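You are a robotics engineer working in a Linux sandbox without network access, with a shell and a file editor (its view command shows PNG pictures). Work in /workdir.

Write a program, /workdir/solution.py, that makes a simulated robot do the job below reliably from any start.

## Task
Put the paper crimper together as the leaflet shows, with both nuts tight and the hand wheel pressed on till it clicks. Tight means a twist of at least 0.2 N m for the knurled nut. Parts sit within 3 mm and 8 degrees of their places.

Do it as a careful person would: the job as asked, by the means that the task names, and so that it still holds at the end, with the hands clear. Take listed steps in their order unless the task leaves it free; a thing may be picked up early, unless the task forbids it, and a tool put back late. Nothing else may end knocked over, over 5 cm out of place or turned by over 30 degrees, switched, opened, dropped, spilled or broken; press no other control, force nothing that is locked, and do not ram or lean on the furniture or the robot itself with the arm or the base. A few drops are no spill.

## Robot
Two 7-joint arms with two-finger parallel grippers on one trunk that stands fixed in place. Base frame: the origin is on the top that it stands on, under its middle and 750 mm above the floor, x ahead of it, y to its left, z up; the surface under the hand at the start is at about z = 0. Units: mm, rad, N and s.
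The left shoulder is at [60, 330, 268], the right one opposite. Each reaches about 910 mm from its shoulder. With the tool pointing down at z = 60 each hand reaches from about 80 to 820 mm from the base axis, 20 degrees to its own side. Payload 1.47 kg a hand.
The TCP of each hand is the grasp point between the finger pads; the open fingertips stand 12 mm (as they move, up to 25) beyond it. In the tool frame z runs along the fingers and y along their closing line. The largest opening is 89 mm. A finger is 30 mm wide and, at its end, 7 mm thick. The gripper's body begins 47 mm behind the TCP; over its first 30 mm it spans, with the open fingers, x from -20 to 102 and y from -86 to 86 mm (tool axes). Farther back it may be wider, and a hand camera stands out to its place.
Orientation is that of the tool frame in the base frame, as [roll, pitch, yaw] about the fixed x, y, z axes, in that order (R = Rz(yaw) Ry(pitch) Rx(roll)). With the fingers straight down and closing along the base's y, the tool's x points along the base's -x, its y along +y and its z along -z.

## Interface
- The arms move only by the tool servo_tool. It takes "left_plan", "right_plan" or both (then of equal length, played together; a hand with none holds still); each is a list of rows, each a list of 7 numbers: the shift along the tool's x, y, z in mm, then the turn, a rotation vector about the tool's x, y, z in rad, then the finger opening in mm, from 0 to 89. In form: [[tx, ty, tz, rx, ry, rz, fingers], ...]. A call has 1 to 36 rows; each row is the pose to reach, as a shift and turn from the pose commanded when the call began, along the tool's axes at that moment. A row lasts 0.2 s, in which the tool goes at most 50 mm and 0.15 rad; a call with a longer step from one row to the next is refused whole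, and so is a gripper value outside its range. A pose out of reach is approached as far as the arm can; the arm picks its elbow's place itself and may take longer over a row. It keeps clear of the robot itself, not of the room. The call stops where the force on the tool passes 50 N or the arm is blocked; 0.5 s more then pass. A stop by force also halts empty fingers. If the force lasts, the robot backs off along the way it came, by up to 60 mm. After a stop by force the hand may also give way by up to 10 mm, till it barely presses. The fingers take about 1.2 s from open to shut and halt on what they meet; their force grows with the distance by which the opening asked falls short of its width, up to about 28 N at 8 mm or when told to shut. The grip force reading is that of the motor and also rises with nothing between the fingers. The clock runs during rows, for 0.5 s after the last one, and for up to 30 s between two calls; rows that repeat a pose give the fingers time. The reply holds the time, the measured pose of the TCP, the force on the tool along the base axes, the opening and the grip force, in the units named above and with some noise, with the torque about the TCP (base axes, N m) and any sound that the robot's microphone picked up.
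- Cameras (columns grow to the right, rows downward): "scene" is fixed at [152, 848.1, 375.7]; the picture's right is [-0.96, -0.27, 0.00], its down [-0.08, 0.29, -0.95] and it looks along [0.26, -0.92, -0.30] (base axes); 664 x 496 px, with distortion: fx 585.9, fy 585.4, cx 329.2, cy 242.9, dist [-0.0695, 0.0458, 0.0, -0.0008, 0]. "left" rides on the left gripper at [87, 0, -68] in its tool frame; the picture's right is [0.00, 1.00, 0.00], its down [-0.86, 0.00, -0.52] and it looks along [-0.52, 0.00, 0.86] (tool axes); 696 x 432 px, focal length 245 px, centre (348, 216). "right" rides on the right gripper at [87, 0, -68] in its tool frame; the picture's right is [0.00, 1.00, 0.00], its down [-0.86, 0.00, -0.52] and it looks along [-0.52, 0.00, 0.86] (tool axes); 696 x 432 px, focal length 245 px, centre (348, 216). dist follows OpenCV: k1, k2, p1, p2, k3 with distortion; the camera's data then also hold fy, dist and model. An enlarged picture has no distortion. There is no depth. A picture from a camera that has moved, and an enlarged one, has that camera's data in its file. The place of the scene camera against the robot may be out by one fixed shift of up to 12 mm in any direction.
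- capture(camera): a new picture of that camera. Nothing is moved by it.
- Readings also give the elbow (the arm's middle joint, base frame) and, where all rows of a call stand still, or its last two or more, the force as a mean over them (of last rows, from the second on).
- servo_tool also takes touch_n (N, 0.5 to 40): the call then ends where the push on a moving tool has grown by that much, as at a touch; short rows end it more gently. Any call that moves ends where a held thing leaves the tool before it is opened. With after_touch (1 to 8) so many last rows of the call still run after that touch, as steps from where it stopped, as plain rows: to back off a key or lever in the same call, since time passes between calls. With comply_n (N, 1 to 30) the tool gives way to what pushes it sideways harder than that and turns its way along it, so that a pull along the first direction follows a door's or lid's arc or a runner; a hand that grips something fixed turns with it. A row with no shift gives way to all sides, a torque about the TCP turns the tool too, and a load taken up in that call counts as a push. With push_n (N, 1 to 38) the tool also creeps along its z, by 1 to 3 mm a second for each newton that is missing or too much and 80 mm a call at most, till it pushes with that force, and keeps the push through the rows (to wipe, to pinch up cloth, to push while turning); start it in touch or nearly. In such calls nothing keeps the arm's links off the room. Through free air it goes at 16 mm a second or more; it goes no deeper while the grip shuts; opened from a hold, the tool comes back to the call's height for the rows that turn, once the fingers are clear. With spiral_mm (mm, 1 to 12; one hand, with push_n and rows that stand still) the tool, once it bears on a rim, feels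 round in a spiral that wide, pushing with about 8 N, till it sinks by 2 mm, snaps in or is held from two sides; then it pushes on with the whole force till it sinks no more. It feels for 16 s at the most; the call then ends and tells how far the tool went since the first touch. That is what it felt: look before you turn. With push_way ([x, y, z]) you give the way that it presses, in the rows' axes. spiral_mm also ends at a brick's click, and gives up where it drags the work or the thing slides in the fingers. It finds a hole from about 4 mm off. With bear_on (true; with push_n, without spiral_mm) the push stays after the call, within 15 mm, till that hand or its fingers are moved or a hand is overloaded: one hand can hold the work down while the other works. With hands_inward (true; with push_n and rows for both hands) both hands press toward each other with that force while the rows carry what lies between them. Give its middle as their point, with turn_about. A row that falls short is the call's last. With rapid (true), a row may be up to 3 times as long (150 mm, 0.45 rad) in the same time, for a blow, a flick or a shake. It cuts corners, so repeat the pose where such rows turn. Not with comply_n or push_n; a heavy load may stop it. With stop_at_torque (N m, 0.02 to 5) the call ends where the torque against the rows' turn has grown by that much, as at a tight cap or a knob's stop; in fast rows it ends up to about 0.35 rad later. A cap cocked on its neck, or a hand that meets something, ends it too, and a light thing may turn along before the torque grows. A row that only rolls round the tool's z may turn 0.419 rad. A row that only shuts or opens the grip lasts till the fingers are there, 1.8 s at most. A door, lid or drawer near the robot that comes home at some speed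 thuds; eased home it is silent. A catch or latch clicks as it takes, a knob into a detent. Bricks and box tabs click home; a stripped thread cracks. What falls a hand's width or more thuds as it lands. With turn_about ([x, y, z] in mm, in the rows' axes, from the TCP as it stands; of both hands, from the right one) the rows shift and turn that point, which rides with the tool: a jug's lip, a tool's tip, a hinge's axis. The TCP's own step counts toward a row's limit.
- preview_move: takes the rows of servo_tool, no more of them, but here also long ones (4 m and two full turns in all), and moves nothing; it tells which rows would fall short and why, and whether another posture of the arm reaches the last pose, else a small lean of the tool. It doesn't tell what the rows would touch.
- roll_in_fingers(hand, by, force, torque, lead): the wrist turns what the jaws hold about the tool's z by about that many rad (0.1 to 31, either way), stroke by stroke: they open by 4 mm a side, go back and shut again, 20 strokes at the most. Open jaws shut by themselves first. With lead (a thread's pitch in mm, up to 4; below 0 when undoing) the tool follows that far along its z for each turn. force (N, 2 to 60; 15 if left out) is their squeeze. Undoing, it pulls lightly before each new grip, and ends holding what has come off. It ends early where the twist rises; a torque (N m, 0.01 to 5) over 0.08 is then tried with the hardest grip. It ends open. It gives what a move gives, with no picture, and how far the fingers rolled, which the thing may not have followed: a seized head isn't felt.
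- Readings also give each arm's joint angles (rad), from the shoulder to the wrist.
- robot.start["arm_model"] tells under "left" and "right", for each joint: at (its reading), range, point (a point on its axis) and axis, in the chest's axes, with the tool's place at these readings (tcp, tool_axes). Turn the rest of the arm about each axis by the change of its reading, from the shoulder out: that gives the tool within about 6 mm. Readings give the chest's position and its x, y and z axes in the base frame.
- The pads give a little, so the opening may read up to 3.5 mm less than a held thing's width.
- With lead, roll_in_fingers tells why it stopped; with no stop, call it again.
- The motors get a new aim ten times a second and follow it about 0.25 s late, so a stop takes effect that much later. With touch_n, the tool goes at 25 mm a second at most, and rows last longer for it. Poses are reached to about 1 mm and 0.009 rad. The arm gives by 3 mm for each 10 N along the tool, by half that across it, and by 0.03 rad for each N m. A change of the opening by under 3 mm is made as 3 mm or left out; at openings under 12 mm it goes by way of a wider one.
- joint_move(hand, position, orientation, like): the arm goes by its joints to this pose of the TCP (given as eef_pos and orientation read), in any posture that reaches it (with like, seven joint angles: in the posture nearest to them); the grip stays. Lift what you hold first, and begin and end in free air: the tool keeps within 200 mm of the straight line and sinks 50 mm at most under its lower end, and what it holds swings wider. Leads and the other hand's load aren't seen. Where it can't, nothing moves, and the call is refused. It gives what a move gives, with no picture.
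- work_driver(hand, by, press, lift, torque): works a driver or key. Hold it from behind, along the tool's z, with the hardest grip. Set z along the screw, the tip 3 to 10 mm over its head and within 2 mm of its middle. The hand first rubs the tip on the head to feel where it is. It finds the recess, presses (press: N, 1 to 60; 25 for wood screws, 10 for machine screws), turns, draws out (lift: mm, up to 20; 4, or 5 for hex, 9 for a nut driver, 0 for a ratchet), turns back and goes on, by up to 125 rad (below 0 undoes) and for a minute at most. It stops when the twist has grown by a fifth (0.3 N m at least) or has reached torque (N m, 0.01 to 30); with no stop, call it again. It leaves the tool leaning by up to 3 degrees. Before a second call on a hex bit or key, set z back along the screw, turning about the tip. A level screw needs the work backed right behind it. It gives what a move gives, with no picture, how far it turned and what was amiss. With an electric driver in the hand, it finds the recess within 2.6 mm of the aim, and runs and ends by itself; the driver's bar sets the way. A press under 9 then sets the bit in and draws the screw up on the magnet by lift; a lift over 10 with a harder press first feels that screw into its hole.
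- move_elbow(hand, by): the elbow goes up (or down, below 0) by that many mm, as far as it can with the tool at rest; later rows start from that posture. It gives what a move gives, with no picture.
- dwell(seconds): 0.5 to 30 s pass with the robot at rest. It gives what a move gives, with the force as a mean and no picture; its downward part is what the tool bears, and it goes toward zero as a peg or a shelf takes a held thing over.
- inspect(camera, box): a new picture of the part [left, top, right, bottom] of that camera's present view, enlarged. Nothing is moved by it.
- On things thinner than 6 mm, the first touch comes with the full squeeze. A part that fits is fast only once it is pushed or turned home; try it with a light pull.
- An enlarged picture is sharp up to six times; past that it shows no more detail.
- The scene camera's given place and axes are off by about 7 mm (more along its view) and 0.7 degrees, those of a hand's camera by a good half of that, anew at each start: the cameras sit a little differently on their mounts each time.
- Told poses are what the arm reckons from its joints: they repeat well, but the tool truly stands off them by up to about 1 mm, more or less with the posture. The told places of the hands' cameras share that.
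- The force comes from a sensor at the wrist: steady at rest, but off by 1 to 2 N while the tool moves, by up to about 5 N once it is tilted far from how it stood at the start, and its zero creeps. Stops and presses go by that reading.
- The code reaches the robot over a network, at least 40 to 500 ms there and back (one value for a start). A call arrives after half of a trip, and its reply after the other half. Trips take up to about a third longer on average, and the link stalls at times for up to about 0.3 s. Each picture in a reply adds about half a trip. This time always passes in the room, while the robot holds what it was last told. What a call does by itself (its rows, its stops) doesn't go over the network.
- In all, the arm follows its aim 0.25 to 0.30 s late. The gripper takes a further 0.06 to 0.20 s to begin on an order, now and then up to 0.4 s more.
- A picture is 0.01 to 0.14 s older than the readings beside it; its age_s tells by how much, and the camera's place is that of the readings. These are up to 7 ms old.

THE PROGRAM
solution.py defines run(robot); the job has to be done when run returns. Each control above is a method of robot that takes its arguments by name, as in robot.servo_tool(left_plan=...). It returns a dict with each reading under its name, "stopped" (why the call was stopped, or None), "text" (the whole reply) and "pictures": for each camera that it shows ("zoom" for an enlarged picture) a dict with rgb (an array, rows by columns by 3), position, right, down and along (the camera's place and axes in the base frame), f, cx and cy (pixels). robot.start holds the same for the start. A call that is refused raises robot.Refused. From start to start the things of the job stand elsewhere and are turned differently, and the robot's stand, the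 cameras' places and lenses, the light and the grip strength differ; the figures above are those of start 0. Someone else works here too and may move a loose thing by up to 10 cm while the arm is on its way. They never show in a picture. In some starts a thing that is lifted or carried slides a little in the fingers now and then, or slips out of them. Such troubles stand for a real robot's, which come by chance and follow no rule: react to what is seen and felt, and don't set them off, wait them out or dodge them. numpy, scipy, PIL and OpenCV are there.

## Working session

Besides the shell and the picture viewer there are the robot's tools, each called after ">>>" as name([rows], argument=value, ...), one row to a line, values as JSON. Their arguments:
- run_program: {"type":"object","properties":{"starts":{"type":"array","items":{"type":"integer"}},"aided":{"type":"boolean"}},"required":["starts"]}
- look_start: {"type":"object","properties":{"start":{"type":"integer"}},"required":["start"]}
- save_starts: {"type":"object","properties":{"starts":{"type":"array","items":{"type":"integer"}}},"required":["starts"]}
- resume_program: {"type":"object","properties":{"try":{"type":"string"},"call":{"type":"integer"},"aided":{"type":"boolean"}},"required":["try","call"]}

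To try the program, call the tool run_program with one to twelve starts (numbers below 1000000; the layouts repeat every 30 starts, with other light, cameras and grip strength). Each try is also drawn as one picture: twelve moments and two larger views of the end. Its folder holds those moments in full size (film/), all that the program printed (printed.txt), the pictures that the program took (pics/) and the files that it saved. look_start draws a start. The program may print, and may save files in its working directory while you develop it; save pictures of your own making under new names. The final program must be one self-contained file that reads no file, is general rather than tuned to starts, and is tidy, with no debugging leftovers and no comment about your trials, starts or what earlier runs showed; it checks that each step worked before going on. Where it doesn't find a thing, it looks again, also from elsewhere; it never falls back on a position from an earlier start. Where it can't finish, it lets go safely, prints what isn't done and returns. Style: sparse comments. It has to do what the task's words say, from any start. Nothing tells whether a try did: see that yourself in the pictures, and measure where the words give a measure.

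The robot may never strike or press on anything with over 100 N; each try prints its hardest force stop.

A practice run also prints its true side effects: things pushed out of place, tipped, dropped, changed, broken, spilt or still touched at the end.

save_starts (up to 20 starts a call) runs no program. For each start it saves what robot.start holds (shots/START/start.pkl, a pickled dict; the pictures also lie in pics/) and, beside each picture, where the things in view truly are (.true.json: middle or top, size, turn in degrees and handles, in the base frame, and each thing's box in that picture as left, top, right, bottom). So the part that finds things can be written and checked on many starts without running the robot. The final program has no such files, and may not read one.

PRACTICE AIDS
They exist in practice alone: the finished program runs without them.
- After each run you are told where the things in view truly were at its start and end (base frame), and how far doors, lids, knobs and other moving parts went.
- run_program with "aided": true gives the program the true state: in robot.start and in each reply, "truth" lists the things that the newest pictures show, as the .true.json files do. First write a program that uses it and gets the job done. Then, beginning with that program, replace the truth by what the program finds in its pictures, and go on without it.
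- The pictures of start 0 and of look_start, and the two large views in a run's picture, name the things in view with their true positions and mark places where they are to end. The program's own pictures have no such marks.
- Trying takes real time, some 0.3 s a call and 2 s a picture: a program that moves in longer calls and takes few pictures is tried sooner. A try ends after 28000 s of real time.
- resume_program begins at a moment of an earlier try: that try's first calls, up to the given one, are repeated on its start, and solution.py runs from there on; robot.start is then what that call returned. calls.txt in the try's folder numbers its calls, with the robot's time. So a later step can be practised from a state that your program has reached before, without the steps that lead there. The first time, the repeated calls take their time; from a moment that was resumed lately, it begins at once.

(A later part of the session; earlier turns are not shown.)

```bash
cd /workdir && wc -l src/*.py && cat src/g_job.py
```

```text
  225 src/a_geom.py
  171 src/b_vision.py
  268 src/c_arm.py
   71 src/d_parts.py
  158 src/e_table.py
  190 src/f_plan.py
  650 src/g_job.py
 1733 total


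# ---------------------------------------------------------------- the job

SURVEY = [([240, 620, 400], [270, 430, 0]), ([430, 370, 400], [300, 330, 0]),
          ([210, 200, 400], [270, 230, 0]), ([420, 110, 400], [300, 130, 0])]
ON_FLOOR = [3, 3, 1, 0.005, 0.005, 0.03]
AT_REST = [1.5, 1.5, 0.3, 0.004, 0.004, 0.02]
IN_FINGERS = [2, 1, 2, 0.02, 0.03, 0.02]
ON_SEAT = [1.5, 0.5, 2, 0.02, 0.03, 0.02]
OFFSETS = 1.25 * np.array(list(itertools.product(range(-3, 4), repeat=2)))
SLIDES = [(0, 0), (4, 0), (-4, 0), (0, 4), (0, -3), (-3, 7), (3, 7)]
SWIVELS = (-0.45, -0.3, 0.3, 0.45)
GOOD_FIT, POOR_FIT = 0.4, 0.3
ATTEMPTS = 16
AXLE_HEIGHT, NUT_ON_STUD, NUT_HOME = 47.7, 138.5, 130.0
PITCH, STROKE, TIGHT, WELL_TIGHT = 1.25, 2.65, 0.23, 0.29


class Seat:
    """A part's place in the frame's axes. Coming in against way, it can first touch at lead from there.
    Farther in, it can be shifted by play to either side."""

    def __init__(self, place, lead, R=np.eye(3), way=Z, play=(1.25, 1.25)):
        self.T, self.lead, self.way, self.play = pose(place, R), lead, way, np.array(play)
        self.sides = np.array([np.cross(Y, way), Y])


def in_slots(z):
    return [Seat([u * SLOT_X, 0, z], POST_TOP + 13 - z) for u in ENDS]


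def roller_seat(z, end):
    return Seat([0, 0, z], POST_TOP + 8 - z, np.c_[end * Y, Z, end * X], play=(3.75, 0))


def wheel_seat(end):
    return Seat([end * 80.8, 0, AXLE_HEIGHT], 18, np.c_[end * Y, Z, end * X], end * X)


def on_studs():
    return [Seat([u * SLOT_X, u * POST_Y, NUT_ON_STUD], STUD_TOP + 9.5 - NUT_ON_STUD) for u in ENDS]


def upward(T):
    """The steepest way up between the fingers."""
    return unit(Z - T[:3, 1] * T[2, 1])


def eyes_around(point, angles, radii, height=310):
    return [np.r_[point[:2], height] + rot(Z * a) @ X * r for a in angles for r in radii]


class Job:
    def __init__(self, robot):
        self.arms = [Arm(robot, "left"), Arm(robot, "right")]
        self.frame, self.table, self.entered = None, None, None
        self.built, self.doubted, self.loose = [], [], {}
        self.stale, self.clicked = True, False

    # what is where

    def parts(self, F):
        return [(kind.shape, F @ seat.T) for kind, seat in self.built]

    def standing(self):
        return [(FRAME, self.frame)] + self.parts(self.frame)

    def ground(self):
        return np.maximum(self.table.ground, np.minimum(relief(FRAME, self.frame), BASE_TOP))

    def room(self, without=None, ahead=(), berth=12):
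        hull = self.table.heights()
        if without:
            hull = np.where(cv2.dilate(relief(*without), disc(4)) > 0, self.table.ground, hull)
        known = np.max([self.table.ground] + [relief(*thing) for thing in (*self.standing(), *ahead)], 0)
        return Room(hull, known, berth)

    def goals(self, kind, seats):
        return [Goal(self.frame @ seat.T @ spin, 0.0, kind.drop, seat) for seat in seats for spin in kind.spins]

    def use(self, arm):
        for other in self.arms:
            if other is not arm:
                other.park()
        return arm

    def arm_near(self, point):
        return self.use(self.arms[int(point[1] < 0)])

    def survey(self):
        """Looks over the whole table with both hands. The first time, it also calibrates their cameras on the frame."""
        views = []
        for arm in self.arms:
            self.use(arm).grip(89)
            wide = [arm.capture() for eye, target in SURVEY if arm.face([arm.outward * eye], arm.outward * target)]
            new = arm.tint is None
            if new:
                arm.tint = np.median([view.hues()[:330:4, ::4].reshape(-1, 3) for view in wide], (0, 1))
            views += wide
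            F, close = self.spot_frame(views), []
            for angle in FULL * (np.arange(4) + 0.5) / 4 * arm.outward[1]:
                if arm.face(eyes_around(F[:3, 3], angle + np.array([-0.4, 0, 0.4]), (80, 130)), F[:3, 3] + 60 * Z):
                    views.append(arm.capture())
                    close.append(arm.look(apply(F, FRAME.corners), 12))
            F, score = self.fit_frame(calibrate(arm, close, F) if new else F, close, COARSE + FINE)
            if score < POOR_FIT:
                arm.tint = None if new else arm.tint
                raise Failed("the frame was not found")
            self.frame = F
        self.table = Table(views)
        self.table.take(FRAME, self.frame)
        overhead = self.table.overhead()
        for arm in self.arms:
            arm.overhead = overhead
        self.loose, self.stale = {kind: self.spots(kind, views) for kind in KINDS}, False

    def fit_frame(self, F, views, reaches, load=(), slack=0.35):
        return fit(FRAME, F, views, reaches, [*self.parts(F), *load], (level(F), np.eye(3), ON_FLOOR), slack)

    def spot_frame(self, views):
        """Where the frame roughly stands: where it was last, or else about where its colour shows."""
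        guesses = [pose(np.r_[place, 0], rot(Z * yaw)) for place, yaw in spots(BASE, views)[:1]]
        if self.frame is None and not guesses:
            raise Failed("the frame was not found")
        if self.frame is None:
            return guesses[0]
        F, score = self.fit_frame(self.frame, views, COARSE[2:7], slack=1)
        if score > GOOD_FIT + 0.1 or not guesses:
            return F
        guess = min((guesses[0] @ turn(Z * a) for a in (0, np.pi)), key=lambda G: apart(G, self.frame)[1])
        starts = [guess @ pose(shift, rot(Z * a)) for shift in [0 * X, *ring(6) * 16] for a in (-0.17, 0, 0.17)]
        fits = [self.fit_frame(start, views, (12, 12, *COARSE[:7]), slack=1) for start in starts]
        return max((F, score), *fits, key=lambda t: t[1])[0]

    def spots(self, kind, views):
        things = self.standing()[0 if kind is PLATE else 1:]
        return spots(kind, views, cv2.dilate(sum((relief(*thing) for thing in things), np.zeros(GRID)), disc(4)))

    def examine(self, kind, place, yaw):
        """Looks at a place from three sides. Gives the pose of the part there, or None, and the wide pictures."""
        arm, heights = self.arm_near(place), self.room().heights
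        target = np.r_[place, self.ground()[cells(place)] + 13]
        outward = np.arctan2(*(place - arm.shoulder[:2])[::-1])
        wide, close = [], []
        for angle in outward + np.array([-2.1, 0, 2.1]):
            eyes = eyes_around(target, angle + np.linspace(-0.8, 0.8, 5), (100, 170))
            rays = np.linspace(target, eyes, 60)[6:]
            hidden = (heights[cells(rays)] > rays[..., 2]).sum(0)
            if arm.face([eye for eye, n in zip(eyes, hidden) if n <= hidden.min()], target) or arm.face(eyes, target):
                wide.append(arm.capture())
                close.append(arm.look(target + np.vstack([np.eye(3), -np.eye(3)]) * kind.shape.radius, 12))
                self.table.carve(wide[-1])
        if len(close) < 2:
            return None, wide
        T, score = locate(kind, close, place, yaw, self.ground(), self.standing())
        for spot in self.loose[IDLER][:1] if kind is DRIVE else ():
            neighbour, agreement = locate(IDLER, wide, *spot, self.ground())
            if agreement > GOOD_FIT:
                self.table.take(TOP_ROLLER, neighbour)
                self.table.put(TOP_ROLLER, neighbour)
        return (T if score > GOOD_FIT else None), wide

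    def find(self, kind):
        """Yields the poses of loose parts of a kind. Where one is gone, it looks round about, then everywhere."""
        for again in range(2):
            if again:
                self.survey()
            listed = self.loose[kind][:8 if again else 2]
            queue, known = listed[:], [place for place, _ in listed]
            while queue:
                place, yaw = spot = queue.pop(0)
                T, wide = self.examine(kind, place, yaw)
                if T is not None:
                    yield T
                elif wide and any(spot is other for other in listed[:2]):
                    self.forget(place)
                    nearby = [s for s in self.spots(kind, wide) if np.linalg.norm(s[0] - place) < 160]
                    queue = [s for s in nearby if np.linalg.norm(known - s[0], axis=1).min() > 8][:1] + queue

    def forget(self, place, radius=20):
        for kind, found in self.loose.items():
            self.loose[kind] = [spot for spot in found if np.linalg.norm(spot[0] - place) > radius]

    def note_loose(self, kind, T):
        self.table.put(kind.shape, T)
        length = T[:3, np.ptp(kind.shape.corners, axis=0).argmax()]
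        self.loose[kind].insert(0, (apply(T, kind.shape.middle)[:2], np.arctan2(length[1], length[0])))

    def see_frame(self, arm):
        """Fits the frame anew as this hand sees it from where it is, if it sees enough of it."""
        load = [(arm.kind.shape, arm.T @ arm.held)] if arm.kind else []
        view = arm.look(apply(self.frame, FRAME.corners))
        edges = view.match(FRAME, self.frame, 1, self.parts(self.frame) + load)
        if not edges or len(edges[0]) < 50:
            return
        F, score = self.fit_frame(self.frame, [view], CLOSE, load)
        if score < 0.6:
            wider, again = self.fit_frame(self.frame, [view], COARSE + FINE, load)
            F, score = (wider, again) if again > score + 0.03 else (F, score)
        if score < POOR_FIT:
            raise Lost("the frame is not where it was")
        self.frame = F

    def see_load(self, arm):
        """Fits the part in the fingers anew. It may have slid, but the picture must clearly bear that out."""
        shape, T, axes, others = arm.kind.shape, arm.T @ arm.held, arm.T[:3, :3], self.standing()
        view, fits = arm.look(apply(T, shape.corners), 8), []
        if view.match(shape, T, 1, others) is None:
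            return
        for (x, z), angle in [*itertools.product(SLIDES, (0, -0.15, 0.15)), *itertools.product(SLIDES[:4:3], SWIVELS)]:
            start = arm.T @ pose(PADS + [x, 0, z], rot(Y * angle)) @ shifted(arm.held, -PADS)
            found, score = fit(shape, start, [view], CLOSE, others, (start, axes, IN_FINGERS))
            doubt = min(0.35, np.dot(apart(found, T), [0.025, 1.5]))
            fits.append(((support(shape, found, view, others) + 15) * (1 - doubt), score, found))
        _, score, found = max(fits, key=lambda t: t[0])
        if score < POOR_FIT:
            raise Failed(f"the {arm.kind.name} sits badly in the fingers")
        arm.held = arm.likeliest_hold(inv(view.tool) @ found)

    def see_stub(self, arm, seat):
        """Centres the wheel's seat on the stub, which has some play in the slots."""
        D = next(self.frame @ s.T for kind, s in self.built if kind is DRIVE)
        others = [(WHEEL, arm.T @ arm.held)] + [thing for thing in self.standing() if thing[0] is not DRIVE_ROLLER]
        D, score = fit(DRIVE_ROLLER, D, [arm.look(apply(D, [0, 0, 72]), 22)], NEAR[2:] + FINE[2:], others,
                       (D, self.frame[:3, :3], [1, 1, 0.3, 0.01, 0.003, 0.01]))
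        tip = apply(inv(self.frame) @ D, [0, 0, 82])
        if score > POOR_FIT:
            seat.T[1:3, 3] = np.clip(tip[1:], [-1.5, AXLE_HEIGHT - 1], [1.5, AXLE_HEIGHT + 1])

    def fit_seated(self, kind, seat, views):
        """The pose of a part on or near its seat, or None."""
        T, axes, others = self.frame @ seat.T, self.frame[:3, :3], self.standing()
        starts = [T, shifted(T, axes @ seat.way * 7)]
        if kind.shape.radius > 50:
            starts += [nudged(T, np.r_[axes @ [u * 2.5, 0, 3.5], axes @ Y * -u * 0.07]) for u in ENDS]
        if kind is HAND_WHEEL:
            starts = [start @ turn(Z * a) for start in starts for a in np.arange(4) * FULL / 48]
        fits = [fit(kind.shape, start, views, CLOSE, others, (start, axes, ON_SEAT)) for start in starts]
        found, score = max(fits, key=lambda t: t[1] - 0.01 * apart(T, t[0])[0])
        return found if score > POOR_FIT and overlap(kind, found, views, others) > 0.15 else None

    def see_seated(self, kind, seat):
        """Looks at a seat from two or more of the sides that show most of it. Gives the part's pose, or None."""
        def in_sight(eye):
            points, facing, _ = kind.shape.edges(apply(inv(T), eye))
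            return np.mean(cover(self.standing(), apply(T, points[facing]), eye) == 0)

        T, views = self.frame @ seat.T, []
        arm = self.use(min(self.arms, key=lambda arm: arm.parked))
        eyes = sorted(eyes_around(T[:3, 3], np.arange(12) * FULL / 12, [170], 290), key=in_sight)
        while eyes:
            eye, before = eyes.pop(), self.frame
            if not arm.face([eye], T[:3, 3]):
                continue
            eyes = [other for other in eyes if np.linalg.norm(other - eye) > 100]
            self.see_frame(arm)
            for view in views:
                view.carry(self.frame @ inv(before))
            views.append(arm.look(apply(self.frame @ seat.T, kind.shape.corners), 12))
            if len(views) > 1 or not eyes:
                found = self.fit_seated(kind, seat, views[-2:])
                if found is not None:
                    return found
        return None

    def askew(self, kind, seat, T):
        T = inv(self.frame) @ T
        shift, tilt = T[:3, 3] - seat.T[:3, 3], np.linalg.norm(T[:3, 2] - seat.T[:3, 2])
        if kind.shape.radius > 50:
            return abs(shift[0]) > 1.9 or np.linalg.norm(shift) > 2.9 or tilt > 0.04
        return not self.clicked if kind is HAND_WHEEL else np.linalg.norm(shift) > 4

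    # moving a part

    def plan(self, kind, T, seats, shifts=0, berth=12):
        """A grasp that takes the part to a seat, else one that first lays it down more handily, else a drag."""
        room, goals = self.room((kind.shape, T), berth=berth), self.goals(kind, seats)
        direct = room.search(self.arms, kind, T, goals)
        if direct and direct.cost < 5.5:
            return direct
        places = room.clearings(self.table.ground, T[:2, 3])
        options = [(direct.cost, direct)] if direct else []
        for rank, rest in enumerate(kind.rests[:3]):
            rests = resting_goals(kind, kind.ups([rest]), places)
            for _ in range(3):
                plan = room.search(self.arms, kind, T, rests)
                onward = plan and room.search(self.arms, kind, kind.tidied(plan.goal.T), goals)
                if plan:
                    cost = max(plan.cost, onward.cost) + 1 if onward else plan.cost + (5 + 1.5 * rank) * (1 + shifts)
                    options.append((cost + 3 * kind.smooth, plan))
                if not plan or rank > 1 or onward and onward.cost < 4.5:
                    break
                rests = [goal for goal in rests if not alike(goal.T, plan.goal.T, 40, 0.9)]
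        if options:
            return min(options, key=lambda option: option[0])[1]
        plan = room.search(self.arms, kind, T, resting_goals(kind, [T[2, :3]], places), partial(grasps, rough=True))
< truncated lines 307-331 >
... way")
        arm.move(shifted(arm.aim, -Z * np.clip(0.3 * (6 - arm.force[2]), 0, 2)), step=1)
        arm.move(shifted(arm.aim, between(T, plan.goal.T)[:3]), step=3, touch_n=15)
        arm.move(shifted(arm.aim, Z * 30), step=10)
        self.table.take(kind.shape, T)
        self.forget(T[:2, 3])
        self.note_loose(kind, plan.goal.T)

    def pick(self, kind, T, plan, out=Z):
        """Takes the part at T and draws it clear along out."""
        found = self.approach(kind, T, plan)
        arm, P = plan.arm, found @ plan.tool
        way = upward(P)
        if not arm.move(shifted(P, way * 8), P, step=(5, 2.5), touch_n=6) and between(P, arm.aim)[2] > 2.5:
            raise Failed("something is in the fingers' way")
        arm.reach(shifted(P, way * max(0.0, 0.4 * (arm.force[2] - 3))), 3)
        arm.grip(0)
        if not (12 if plan.rough else plan.width - 4) < arm.opening < plan.width + 3:
            arm.grip(plan.width + plan.gap)
            raise Failed("the fingers did not close on it")
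        arm.spurned.pop()
        arm.kind, arm.held, arm.origin = kind, inv(arm.T) @ found, found
        arm.width = round(arm.opening + 0.5) if plan.rough else plan.width
        arm.held[1, 3] = inv(plan.tool)[1, 3]
        arm.taken = arm.held
        self.table.take(kind.shape, T)
        self.forget(T[:2, 3], kind.shape.radius * 0.9)
        clear = shifted(arm.aim, out * 20)
        arm.move(clear, arm.raised(clear), step=(7, 30))

    def release(self, arm):
        arm.grip(arm.width + GAPS[1] + 1)
        clear = shifted(arm.aim, upward(arm.aim) * 30)
        arm.move(clear, arm.raised(clear), step=(12, 35))
        arm.grip(70)

    def set_down(self, arm, goals, blind=False):
        kind, room = arm.kind, self.room()
        arm.travel(room.best_goal(arm, goals)[0].T @ inv(arm.held))
        if not blind:
            self.see_load(arm)
        goal, lift = room.best_goal(arm, goals)
        P = shifted(goal.T, Z * max(lift, 0.5)) @ inv(arm.held)
        arm.reach(shifted(P, Z * 45))
        if not arm.move(shifted(P, Z * 12), P, step=(5, 2), touch_n=5):
            if between(P, arm.T)[2] > 16:
                self.table.put(WHEEL, goal.T)
                arm.spurned.append(P)
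                raise Failed("something lies where it was to go")
            arm.move(shifted(P, Z * max(0.5, between(P, arm.T)[2] - 2)), step=3)
        self.release(arm)
        self.note_loose(kind, goal.T)

    def line_up(self, arm, seats):
        """Brings the held part high over a seat. Gives the seat, the part's turn on it and how far it will drop."""
        goal, _ = self.room().best_goal(arm, self.goals(arm.kind, seats))
        seat = self.entered = goal.seat
        for _ in range(3):
            arm.travel(self.before(arm, seat, inv(self.frame @ seat.T) @ goal.T, seat.lead + 6))
            self.see_load(arm)
            self.see_frame(arm)
            goal, lift = self.room().best_goal(arm, self.goals(arm.kind, [seat]))
            spin = inv(self.frame @ seat.T) @ goal.T
            if alike(arm.T, arm.raised(self.before(arm, seat, spin, seat.lead + 6)), 40, 0.4):
                break
        return seat, spin, max(lift, 0.7)

    def before(self, arm, seat, spin, distance, offset=(0, 0)):
        """The tool's pose that has the held part that far before its seat."""
        return self.frame @ shifted(seat.T, seat.way * distance + offset @ seat.sides) @ spin @ inv(arm.held)

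    def offsets(self, arm, seat):
        """Sideways shifts to try, likeliest first: a picture tells least along its line of sight."""
        sight = seat.sides @ self.frame[:3, :3].T @ arm.T[:3, :3] @ arm.sight()
        doubt = np.linalg.inv(np.eye(2) + 3 * np.outer(sight, sight))
        return sorted(OFFSETS, key=lambda offset: offset @ doubt @ offset)[:21]

    def insert(self, arm, seats):
        """Brings the held part before a seat, lines it up by sight, and feels it in."""
        def at(distance, offset=(0, 0)):
            return self.before(arm, seat, spin, distance, offset)

        seat, spin, gap = self.line_up(arm, seats)
        arm.reach(shifted(at(seat.lead + 6), Z * 40), 8, touch_n=9)
        if arm.kind is HAND_WHEEL:
            self.see_frame(arm)
            self.see_stub(arm, seat)
        arm.reach(at(seat.lead + 6), 5, touch_n=7)
        try:
            if arm.kind is HAND_WHEEL:
                arm.heard = ""
                self.press(arm, at, self.feel_in(arm, seat, at, 5))
            else:
                self.feel_in(arm, seat, at, gap)
        except Failed:
            if arm.kind:
                arm.move(at(seat.lead + 8), step=5)
            raise
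        self.release(arm)

    def feel_in(self, arm, seat, at, gap):
        """Goes in up to gap before the seat, shifting sideways where the part touches. Gives the shift that worked."""
        shifts = self.offsets(arm, seat)
        queue, start, inside = [shifts[0]] + shifts, seat.lead + 4, False
            if n < 2:
                self.see_load(arm)
                if arm.kind is not HAND_WHEEL:
                    self.see_frame(arm)
            offset = queue.pop(0)
            arm.move(at(start, offset), step=4)
            marks = np.maximum([start - 12, min(start - 12, gap + 9), gap], gap)
            went = arm.move(*(at(d, offset) for d in marks), step=(1.6, 5, 2), touch_n=7)
            left = between(at(0), arm.T)[:3] @ self.frame[:3, :3] @ seat.way
            if left < gap + 2:
                if not went:
                    arm.move(at(max(left, gap) + 0.5, offset), step=2)
                return offset
            if left < seat.lead - 6 and not inside:
                queue, inside = [offset + shift for shift in shifts if (np.abs(shift) <= seat.play).all()], True
            if not queue:
                raise Lost("it does not go in")
            start = min(left + 5, seat.lead + 4)
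            arm.move(at(start, offset), step=4)

    def press(self, arm, at, offset):
        """Pushes the wheel on until it clicks, bearing down a little so that the frame keeps its footing.
        Should the frame slide first, it holds better against a brisk push."""
        sink, weight = 0.0, np.clip(arm.force[2], -2, 1)
        for distance in [*np.arange(-1.5, -13.6, -1.5), -19, -25]:
            brisk = distance < -15
            if brisk:
                arm.move(at(distance + 20, offset), step=5)
            arm.move(shifted(at(distance, offset), -Z * sink), step=22 if brisk else 2)
            push = np.linalg.norm(arm.force[:2])
            self.clicked = "snap" in arm.heard or "click" in arm.heard
            if self.clicked:
                return arm.move(at(distance + push / 4, offset), step=2)
            if push > 32:
                break
            sink += np.clip(0.25 * push + weight - arm.force[2], -4, 4) / 8
        raise Lost("it did not click")

    def over_nut(self, seat):
        """Brings the open fingers down round the nut on a stud."""
        def over(z, yaw):
            return pose(apply(self.frame, [*seat.T[:2, 3], z]) + Z * (fingertip(26) - 2), rot(Z * yaw) @ DOWN)

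        def ease(option):
            posture = option[0].posture(over(NUT_ON_STUD, option[1]))
            return posture.strain + 0.3 * abs(posture.joints[6]) + 0.3 * option[0].parked

        arm, yaw = min(itertools.product(self.arms, np.arange(16) * FULL / 16), key=ease)
        self.use(arm).travel(over(NUT_ON_STUD, yaw))
        arm.grip(38)
        arm.reach(over(NUT_ON_STUD + 35, yaw))
        self.see_frame(arm)
        arm.reach(over(seat.T[2, 3], yaw), 5, touch_n=7)
        return arm

    def take_nut(self, arm):
        """Takes a fresh grip on the nut with the wrist wound back. Gives the torque's reading at rest."""
        arm.grip(36)
        arm.spin(-STROKE - arm.joints[6])
        arm.lift_elbow()
        rest = arm.torque[2]
        arm.grip(0)
        if abs(arm.opening - 26.4) > 3:
            arm.grip(38)
            self.entered = None
            raise Lost("it is not on its stud")
        return rest

    def tighten(self, seat):
        """Runs a nut down in long strokes until it binds, then turns it on in small steps, reading the twist."""
        arm, loose, twist = self.over_nut(seat), seat.T[2, 3] > NUT_HOME, 0.0
        for stroke in range(16):
            rest = self.take_nut(arm)
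            if loose:
                if stroke == 0:
                    arm.move(shifted(arm.aim, -Z), step=1)
                loose = arm.spin(STROKE - arm.joints[6], PITCH, stop_at_torque=0.15)
                continue
            for _ in range(20):
                arm.spin(0.06)
                twist = max(twist, arm.torque[2] - rest)
                if twist > WELL_TIGHT:
                    break
            if twist > TIGHT:
                seat.T[2, 3] = NUT_HOME
                break
            loose = twist < 0.1
        arm.width = 30
        self.release(arm)
        if twist < TIGHT:
            raise Failed("it did not come tight")

    def recover(self):
        """Lifts both hands clear and puts what they hold back, or else on a free place."""
        for arm in self.arms:
            arm.rise()
            if arm.kind:
                self.entered, origin = None, arm.origin
                with suppress(Failed):
                    self.see_load(arm)
                places = self.room().clearings(self.table.ground, arm.T[:2, 3])
                if apply(origin, arm.kind.shape.corners)[:, 2].min() < BASE_TOP + 3:
                    goals = [Goal(origin, -2.0, 6.0, None), *resting_goals(arm.kind, [origin[2, :3]], places)]
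                else:
                    goals = resting_goals(arm.kind, arm.kind.ups(arm.kind.rests), places)
                self.set_down(arm, goals, blind=True)

    def fetch(self, kind, seats):
        """Finds a part, lays it more handily as often as needed, and brings it to a seat."""
        for shifts in range(5):
            plans = ((T, self.plan(kind, T, seats, shifts)) for T in self.find(kind))
            T, plan = next((pair for pair in plans if pair[1]), (None, None))
            if plan is None:
                raise Hopeless(f"no {kind.name} lies where it can be taken")
            if not plan.width:
                self.drag(kind, T, plan)
                continue
            self.pick(kind, T, plan)
            if plan.goal.seat:
                return self.insert(plan.arm, seats)
            self.set_down(plan.arm, [plan.goal], plan.rough)
        raise Failed("it does not come to lie handily")

    def reseat(self, kind, seat, T):
        """Takes a part that sits askew out again and puts it in afresh. A nut is left to be turned again."""
        if kind is KNURLED_NUT:
            seat.T[2, 3] = max(NUT_HOME, (inv(self.frame) @ T)[2, 3])
        elif plan := self.room().search(self.arms, kind, kind.tidied(T), self.goals(kind, [seat])):
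            self.pick(kind, kind.tidied(T), plan, self.frame[:3, :3] @ seat.way)
            self.insert(plan.arm, [seat])

    def install(self, kind, seats):
        """Puts one part of a kind on one of the seats, which it takes from the list."""
        doubts = 0
        for attempt in range(ATTEMPTS):
            try:
                self.recover()
                if self.stale:
                    self.survey()
                if self.entered is None:
                    self.fetch(kind, seats)
                seat = self.entered
                if kind is KNURLED_NUT:
                    self.tighten(seat)
                T = self.see_seated(kind, seat)
                if T is None and not (self.clicked or kind is KNURLED_NUT):
                    self.entered = None
                    raise Lost("it is not seen on its seat")
                if T is not None and self.askew(kind, seat, T):
                    doubts += 1
                    if doubts < 4:
                        self.reseat(kind, seat, T)
                        continue
                    self.doubted.append(kind.name)
                self.entered = None
                self.built.append((kind, seat))
                return seats.remove(seat)
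            except Failed as why:
                print(f"{kind.name}: {why}")
                self.stale |= isinstance(why, Lost) or attempt % 4 == 3
        raise Hopeless(f"the {kind.name} could not be fitted")

    def retighten(self):
        """The first nut may have slackened as the second drew the plate down."""
        seat = next(seat for kind, seat in self.built if kind is KNURLED_NUT)
        for _ in range(2):
            try:
                self.recover()
                return self.tighten(seat)
            except Failed as why:
                print(f"nut: {why}")
        self.doubted.append(KNURLED_NUT.name)

    def stub_end(self):
        """The end of the frame where the wheel will be easier to put on."""
        ahead = [(BRIDGE, self.frame @ pose(Z * POST_TOP))] + [(NUT, self.frame @ seat.T) for seat in on_studs()]
        place = self.room().clearings(self.table.ground, [300, 200])[0][0]
        T = HAND_WHEEL.standing(np.eye(3), place)
        room = self.room(ahead=ahead)

        def cost(end):
            plan = room.search(self.arms, HAND_WHEEL, T, self.goals(HAND_WHEEL, [wheel_seat(end)]))
            return plan.cost if plan else 100 - end * self.frame[0, 0]
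        return min(ENDS, key=cost)

    def prepare(self):
        for _ in range(3):
            try:
                for arm in self.arms:
                    arm.move(shifted(arm.aim, Z * max(5, 340 - arm.aim[2, 3])))
                return self.survey()
            except Failed as why:
                print(f"frame: {why}")
        raise Hopeless("the frame was not found")

    def assemble(self, todo):
        self.prepare()
        end = self.stub_end()
        seats = {BEARING_BLOCK: in_slots(27), DRIVE: [roller_seat(AXLE_HEIGHT, end)], IDLER: [roller_seat(77, 1)],
                 PRESSURE_BLOCK: in_slots(97.5), PLATE: [Seat(Z * POST_TOP, STUD_TOP - POST_TOP)],
                 KNURLED_NUT: on_studs(), HAND_WHEEL: [wheel_seat(end)]}
        while todo:
            if todo[0] is HAND_WHEEL:
                self.retighten()
            self.install(todo[0], seats[todo[0]])
            todo.pop(0)

    def finish(self):
        for action in [self.recover] * 4 + [arm.park for arm in self.arms]:
            try:
                action()
            except Failed as why:
                print(why)


def run(robot):
    job = Job(robot)
    todo = [BEARING_BLOCK] * 2 + [DRIVE, IDLER] + [PRESSURE_BLOCK] * 2 + [PLATE] + [KNURLED_NUT] * 2 + [HAND_WHEEL]
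    try:
        job.assemble(todo)
        print("The crimper is together." + "".join(f" The {name} may not sit right." for name in job.doubted))
    except Hopeless as why:
        print(f"Stopped: {why}. Not fitted:", ", ".join(kind.name for kind in todo))
    job.finish()
```

```bash
cd /workdir && cat src/f_plan.py
```

```text
# ---------------------------------------------------------------- choosing grasps

Grasp = namedtuple("Grasp", "R origins costs width rough")
Goal = namedtuple("Goal", "T cost drop seat")
Plan = namedtuple("Plan", "cost arm tool width gap rough goal")

GAPS = np.array([13.0, 7.0])
BODY = skin(BODY_BOXES, 11)
LEAST_UPRIGHT = 0.47
TALL = 130


@cache
def finger_points(width, gap):
    return np.vstack([skin(finger_boxes(width + gap), 5), skin(finger_boxes(width)[:2], 5)])


def rough_pinches(kind, T):
    """Pinches across whatever edges stand out. The part may swivel in them, so they only serve to shift it."""
    for across in ring(24)[:12] @ T[:3, :3]:
        reach = kind.shape.p @ across
        points = kind.shape.p[(reach > reach.max() - 1.5) | (reach < reach.min() + 1.5)]
        middle = (reach.max() + reach.min()) / 2
        if np.ptp(reach) < 60:
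            yield across, round(np.ptp(reach)) + 1.5, points + np.outer(middle - points @ across, across)


def grasps(kind, T, rough=False):
    """Each turn of the tool that can take the part, with the places for it, in the part's axes."""
    up, faces = T[2, :3], skin(kind.shape.boxes, 4)
    for across, width, points in rough_pinches(kind, T) if rough else kind.pinches:
        if abs(across @ up) > 0.55:
            continue
        tip, middle = fingertip(width), points.mean(0)
        shoulders = faces[np.abs((faces - middle) @ across) > width / 2 + 1] - middle
        offsets = np.array([[x, 0, tip - depth] for x in (-12, -9, -4.5, 0, 4.5, 9, 12) for depth in range(-7, 15, 2)])
        for side, lean in itertools.product(ENDS, np.radians(np.arange(-60, 61, 7.5))):
            along = rot(across * lean) @ unit(across * (across @ up) - up)
            R = np.c_[np.cross(side * across, along), side * across, along]
            x, _, z = np.moveaxis((points - middle) @ R + offsets[:, None], 2, 0)
            covered = (np.abs(x) < 14) & (z < tip - 1.5)
            count = covered.sum(1) + 1e-9
            spread = sum((v * v * covered).sum(1) / count - ((v * covered).sum(1) / count) ** 2 for v in (x, z))
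            x, y, z = np.moveaxis(shoulders @ R + offsets[:, None], 2, 0)
            struck = ((np.abs(x) < 17.5) & (np.abs(y) < width / 2 + 20) & (z < tip + 2)).any(1)
            rear = ((kind.shape.corners - middle) @ along).min() + offsets[:, 2]
            good = (count > (0.6 if rough else 0.25) * len(points)) & (spread > 2.3 ** 2) & ~struck & (rear > -42)
            costs = (0.8 * (1 - count / len(points)) + 5 / np.sqrt(spread + 1) - 0.5
                     + 0.003 * offsets[:, 0] ** 2 + 0.01 * np.abs(tip - 9 - offsets[:, 2]))
            if good.any() and along @ up < -LEAST_UPRIGHT:
                yield Grasp(R, middle - offsets[good] @ R.T, costs[good], width, rough)


def touches(kind, T):
    """Each turn of the tool whose shut fingers can bear on the part's top, as grasps of no width."""
    corners = apply(T, kind.shape.corners)
    top = corners[corners[:, 2] > corners[:, 2].max() - 1.5].mean(0)
    for yaw, lean in itertools.product(rz(np.arange(16) * FULL / 16), np.radians(np.arange(-45, 46, 15))):
        R = yaw @ DOWN @ rot(Y * lean)
        origins = top + [0 * X, *ring(6) * 5] - R @ [-14.5 * np.sign(lean), 0, fingertip(0)]
        yield Grasp(T[:3, :3].T @ R, apply(inv(T), origins), np.r_[0, [0.5] * 6], 0, True)


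class Room:
    """Judges poses of the hand against what stands on the table.
    hull: heights that err on the large side, so that their very rim may be touched at a cost. known: exact heights.
    Tall things may have thin tips and topple easily: they get a wider berth."""

    def __init__(self, hull, known, berth):
        self.heights = np.maximum(cv2.morphologyEx(hull, cv2.MORPH_OPEN, disc(2)), known)
        self.firm = np.maximum(cv2.erode(hull, disc(4)), known)
        tall = cv2.dilate(cv2.morphologyEx((hull > TALL).astype(np.float32), cv2.MORPH_OPEN, disc(8)), disc(berth))
        self.wider = {r: cv2.dilate(np.maximum(self.firm, tall * (TALL + 80)), disc(r)) for r in (8, 20, 50)}
        self.near = cv2.dilate(self.heights, disc(4))
        self.judged = {}

    def dips(self, R, origins, points, *maps):
        """For each map and origin, how far the points reach below the heights."""
        points = points @ R.T
        rough = points + origins.mean(0)
        points = points[self.wider[50][cells(rough)] > rough[:, 2] - 30] + origins[:, None]
        where = cells(points)
        return [(heights[where] - points[..., 2]).max(1, initial=-30) for heights in maps]

    def strain(self, arm, T):
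        posture = arm.posture(T)
        if posture.strain > MOST_STRAIN:
            return np.inf
        links = np.vstack([np.linspace(T[:3, 3] - 247 * T[:3, 2], posture.wrist, 3),
                           np.linspace(posture.wrist, posture.elbow, 8)])
        high = arm.posture(arm.raised(T)).strain
        if (self.wider[50][cells(links)] > links[:, 2] - 55).any() or high > MOST_STRAIN + 0.5:
            return np.inf
        across = max(0, -T[1, 3] * arm.outward[1] - 110) / 50
        level_sight = 1.5 * max(0, -T[2, 0] - 0.3)
        return max(posture.strain, high - 0.3) + across + level_sight + 4 * arm.spurns(T)

    def costs(self, arm, grasp, T, gap, drop=0.0):
        """What it costs to have the part at T with each place of the grasp, and how far above T it must stay."""
        R, origins = T[:3, :3] @ grasp.R, apply(T, grasp.origins)
        key = (arm.side, (R.round(3) + 0).tobytes(), (origins.round(1) + 0).tobytes(), grasp.width, gap, drop)
        if key not in self.judged:
            self.judged[key] = np.full(len(origins), np.inf), np.zeros(len(origins))
            cost = self.strain(arm, pose(origins[grasp.costs.argmin()], R))
            if cost < np.inf:
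                fingers = finger_points(grasp.width, gap)
                tips, *close = self.dips(R, origins, fingers, self.firm, self.heights, self.near)
                body, body_close = self.dips(R, origins, BODY, self.wider[8], self.wider[20])
                lift = np.maximum(np.maximum(tips + 1.5, body + 4), 0)
                cost += (0.2 * np.clip(close[0] + 1.5 - lift, 0, 8) + 0.12 * np.clip(close[1] + 4 - lift, 0, 6)
                         + 0.04 * np.clip(body_close + 10 - lift, 0, 10) + lift / (drop + 3)
                         + 0.5 * np.arccos(np.clip(-R[2, 2], -1, 1)) + abs(R[2, 1]))
                if origins[0, 0] < 280:
                    cost += arm.crowding(R, origins, grasp.width + gap)
                self.judged[key] = np.where(lift > drop, np.inf, cost), lift
        return self.judged[key]

    def search(self, arms, kind, T, goals, holds=grasps):
        """The cheapest way to take the part at T to one of the goals, or None."""
        turns = np.array([goal.T[2, :3] for goal in goals]).reshape(-1, 3)
        prices = np.array([goal.cost for goal in goals])
        leads = []
        for grasp, arm in itertools.product(holds(kind, T), arms):
            _, slant, upright = (turns @ grasp.R).T
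            fitting = np.flatnonzero((upright < -LEAST_UPRIGHT) & (np.abs(slant) < 0.55))
            if len(fitting):
                picks = grasp.costs + [self.costs(arm, grasp, T, gap)[0] + 0.04 * (GAPS[0] - gap) for gap in GAPS]
                bounds = picks.min() + prices + 0.5 * np.arccos(np.clip(-upright, -1, 1)) + np.abs(slant)
                leads += [(bounds[i], arm, grasp, picks, goals[i]) for i in fitting if bounds[i] < np.inf]
        best = None
        for bound, arm, grasp, picks, goal in sorted(leads, key=lambda lead: lead[0])[:5000]:
            if best and bound > best.cost:
                break
            total = picks + self.costs(arm, grasp, goal.T, GAPS[1], goal.drop)[0] + goal.cost
            g, i = np.unravel_index(total.argmin(), total.shape)
            if total[g, i] < (best.cost if best else np.inf):
                tool = pose(grasp.origins[i], grasp.R)
                best = Plan(total[g, i], arm, tool, grasp.width, GAPS[g], grasp.rough, goal)
        return best

    def best_goal(self, arm, goals):
        """The easiest goal for the part as the arm holds it, and how far above it the part must be let go."""
        tool = inv(arm.held)
        grasp, options = Grasp(tool[:3, :3], tool[None, :3, 3], np.zeros(1), arm.width, False), []
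        for goal in goals:
            if (goal.T @ tool)[2, 2] < 0.07 - LEAST_UPRIGHT:
                cost, lift = self.costs(arm, grasp, goal.T, GAPS[1], goal.drop + 3)
                options.append((cost[0] + goal.cost + 0.3 * apart(arm.T, goal.T @ tool)[1], goal, lift[0]))
        cost, goal, lift = min(options, key=lambda option: option[0], default=(np.inf, None, 0))
        if cost == np.inf:
            raise Failed(f"the {arm.kind.name} can't be placed as it is held")
        return goal, lift

    def ways_out(self, kind, T):
        """Goals to which a part can slide from where it lies, and where it has more room."""
        corners, goals = apply(T, kind.shape.corners), []
        free = ndimage.distance_transform_edt((self.firm < corners[:, 2].min() + 3) & (TO_COLUMN > 85)) * CELL
        cramped = (np.maximum(70 - free, 0) + np.maximum(200 - PLACES[..., 0], 0)) / 20
        for way in [*ring(16) * 25, *ring(16) * 50]:
            swept = corners + np.linspace(0 * X, way, 10)[:, None]
            gain = cramped[cells(T[:3, 3])] - cramped[cells(T[:3, 3] + way)]
            if gain > 0.3 and (self.firm[cells(swept)] < swept[..., 2] + 3).all():
                goals.append(Goal(shifted(T, way), 7 - gain, 0.0, None))
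        return goals

    def clearings(self, ground, near):
        """Up to three free, flat places within easy reach, each with its cost."""
        flat = (self.heights <= ground) & (cv2.morphologyEx(ground, cv2.MORPH_GRADIENT, disc(2)) == 0)
        space = ndimage.distance_transform_edt(flat) * CELL
        free = ndimage.distance_transform_edt(self.heights <= ground) * CELL
        cost = (np.maximum(90 - free, 0) + 0.1 * np.linalg.norm(PLACES - near, axis=2)
                + 0.3 * np.abs(PLACES[..., 0] - 320) + 0.3 * np.maximum(np.abs(PLACES[..., 1]) - 300, 0))
        cost[(space < 30) | (PLACES[..., 0] < 220) | (PLACES[..., 0] > 450)] = np.inf
        places = []
        while len(places) < 3 and cost.min() < np.inf:
            i = np.unravel_index(cost.argmin(), GRID)
            places.append((np.r_[PLACES[i], ground[i]], cost[i] / 60))
            cost[np.linalg.norm(PLACES - PLACES[i], axis=2) < 70] = np.inf
        return places


def resting_goals(kind, ups, places):
    """The ways to set a part down at the places with one of these directions of its own upward."""
    turns = {}
    for up, yaw in itertools.product(ups, rz(np.arange(24) * FULL / 24)):
        R = yaw @ align(up, Z)
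        turns[(R.round(2) + 0).tobytes()] = R
    return [Goal(kind.standing(R, place), cost, 6.0, None) for R in turns.values() for place, cost in places]
```

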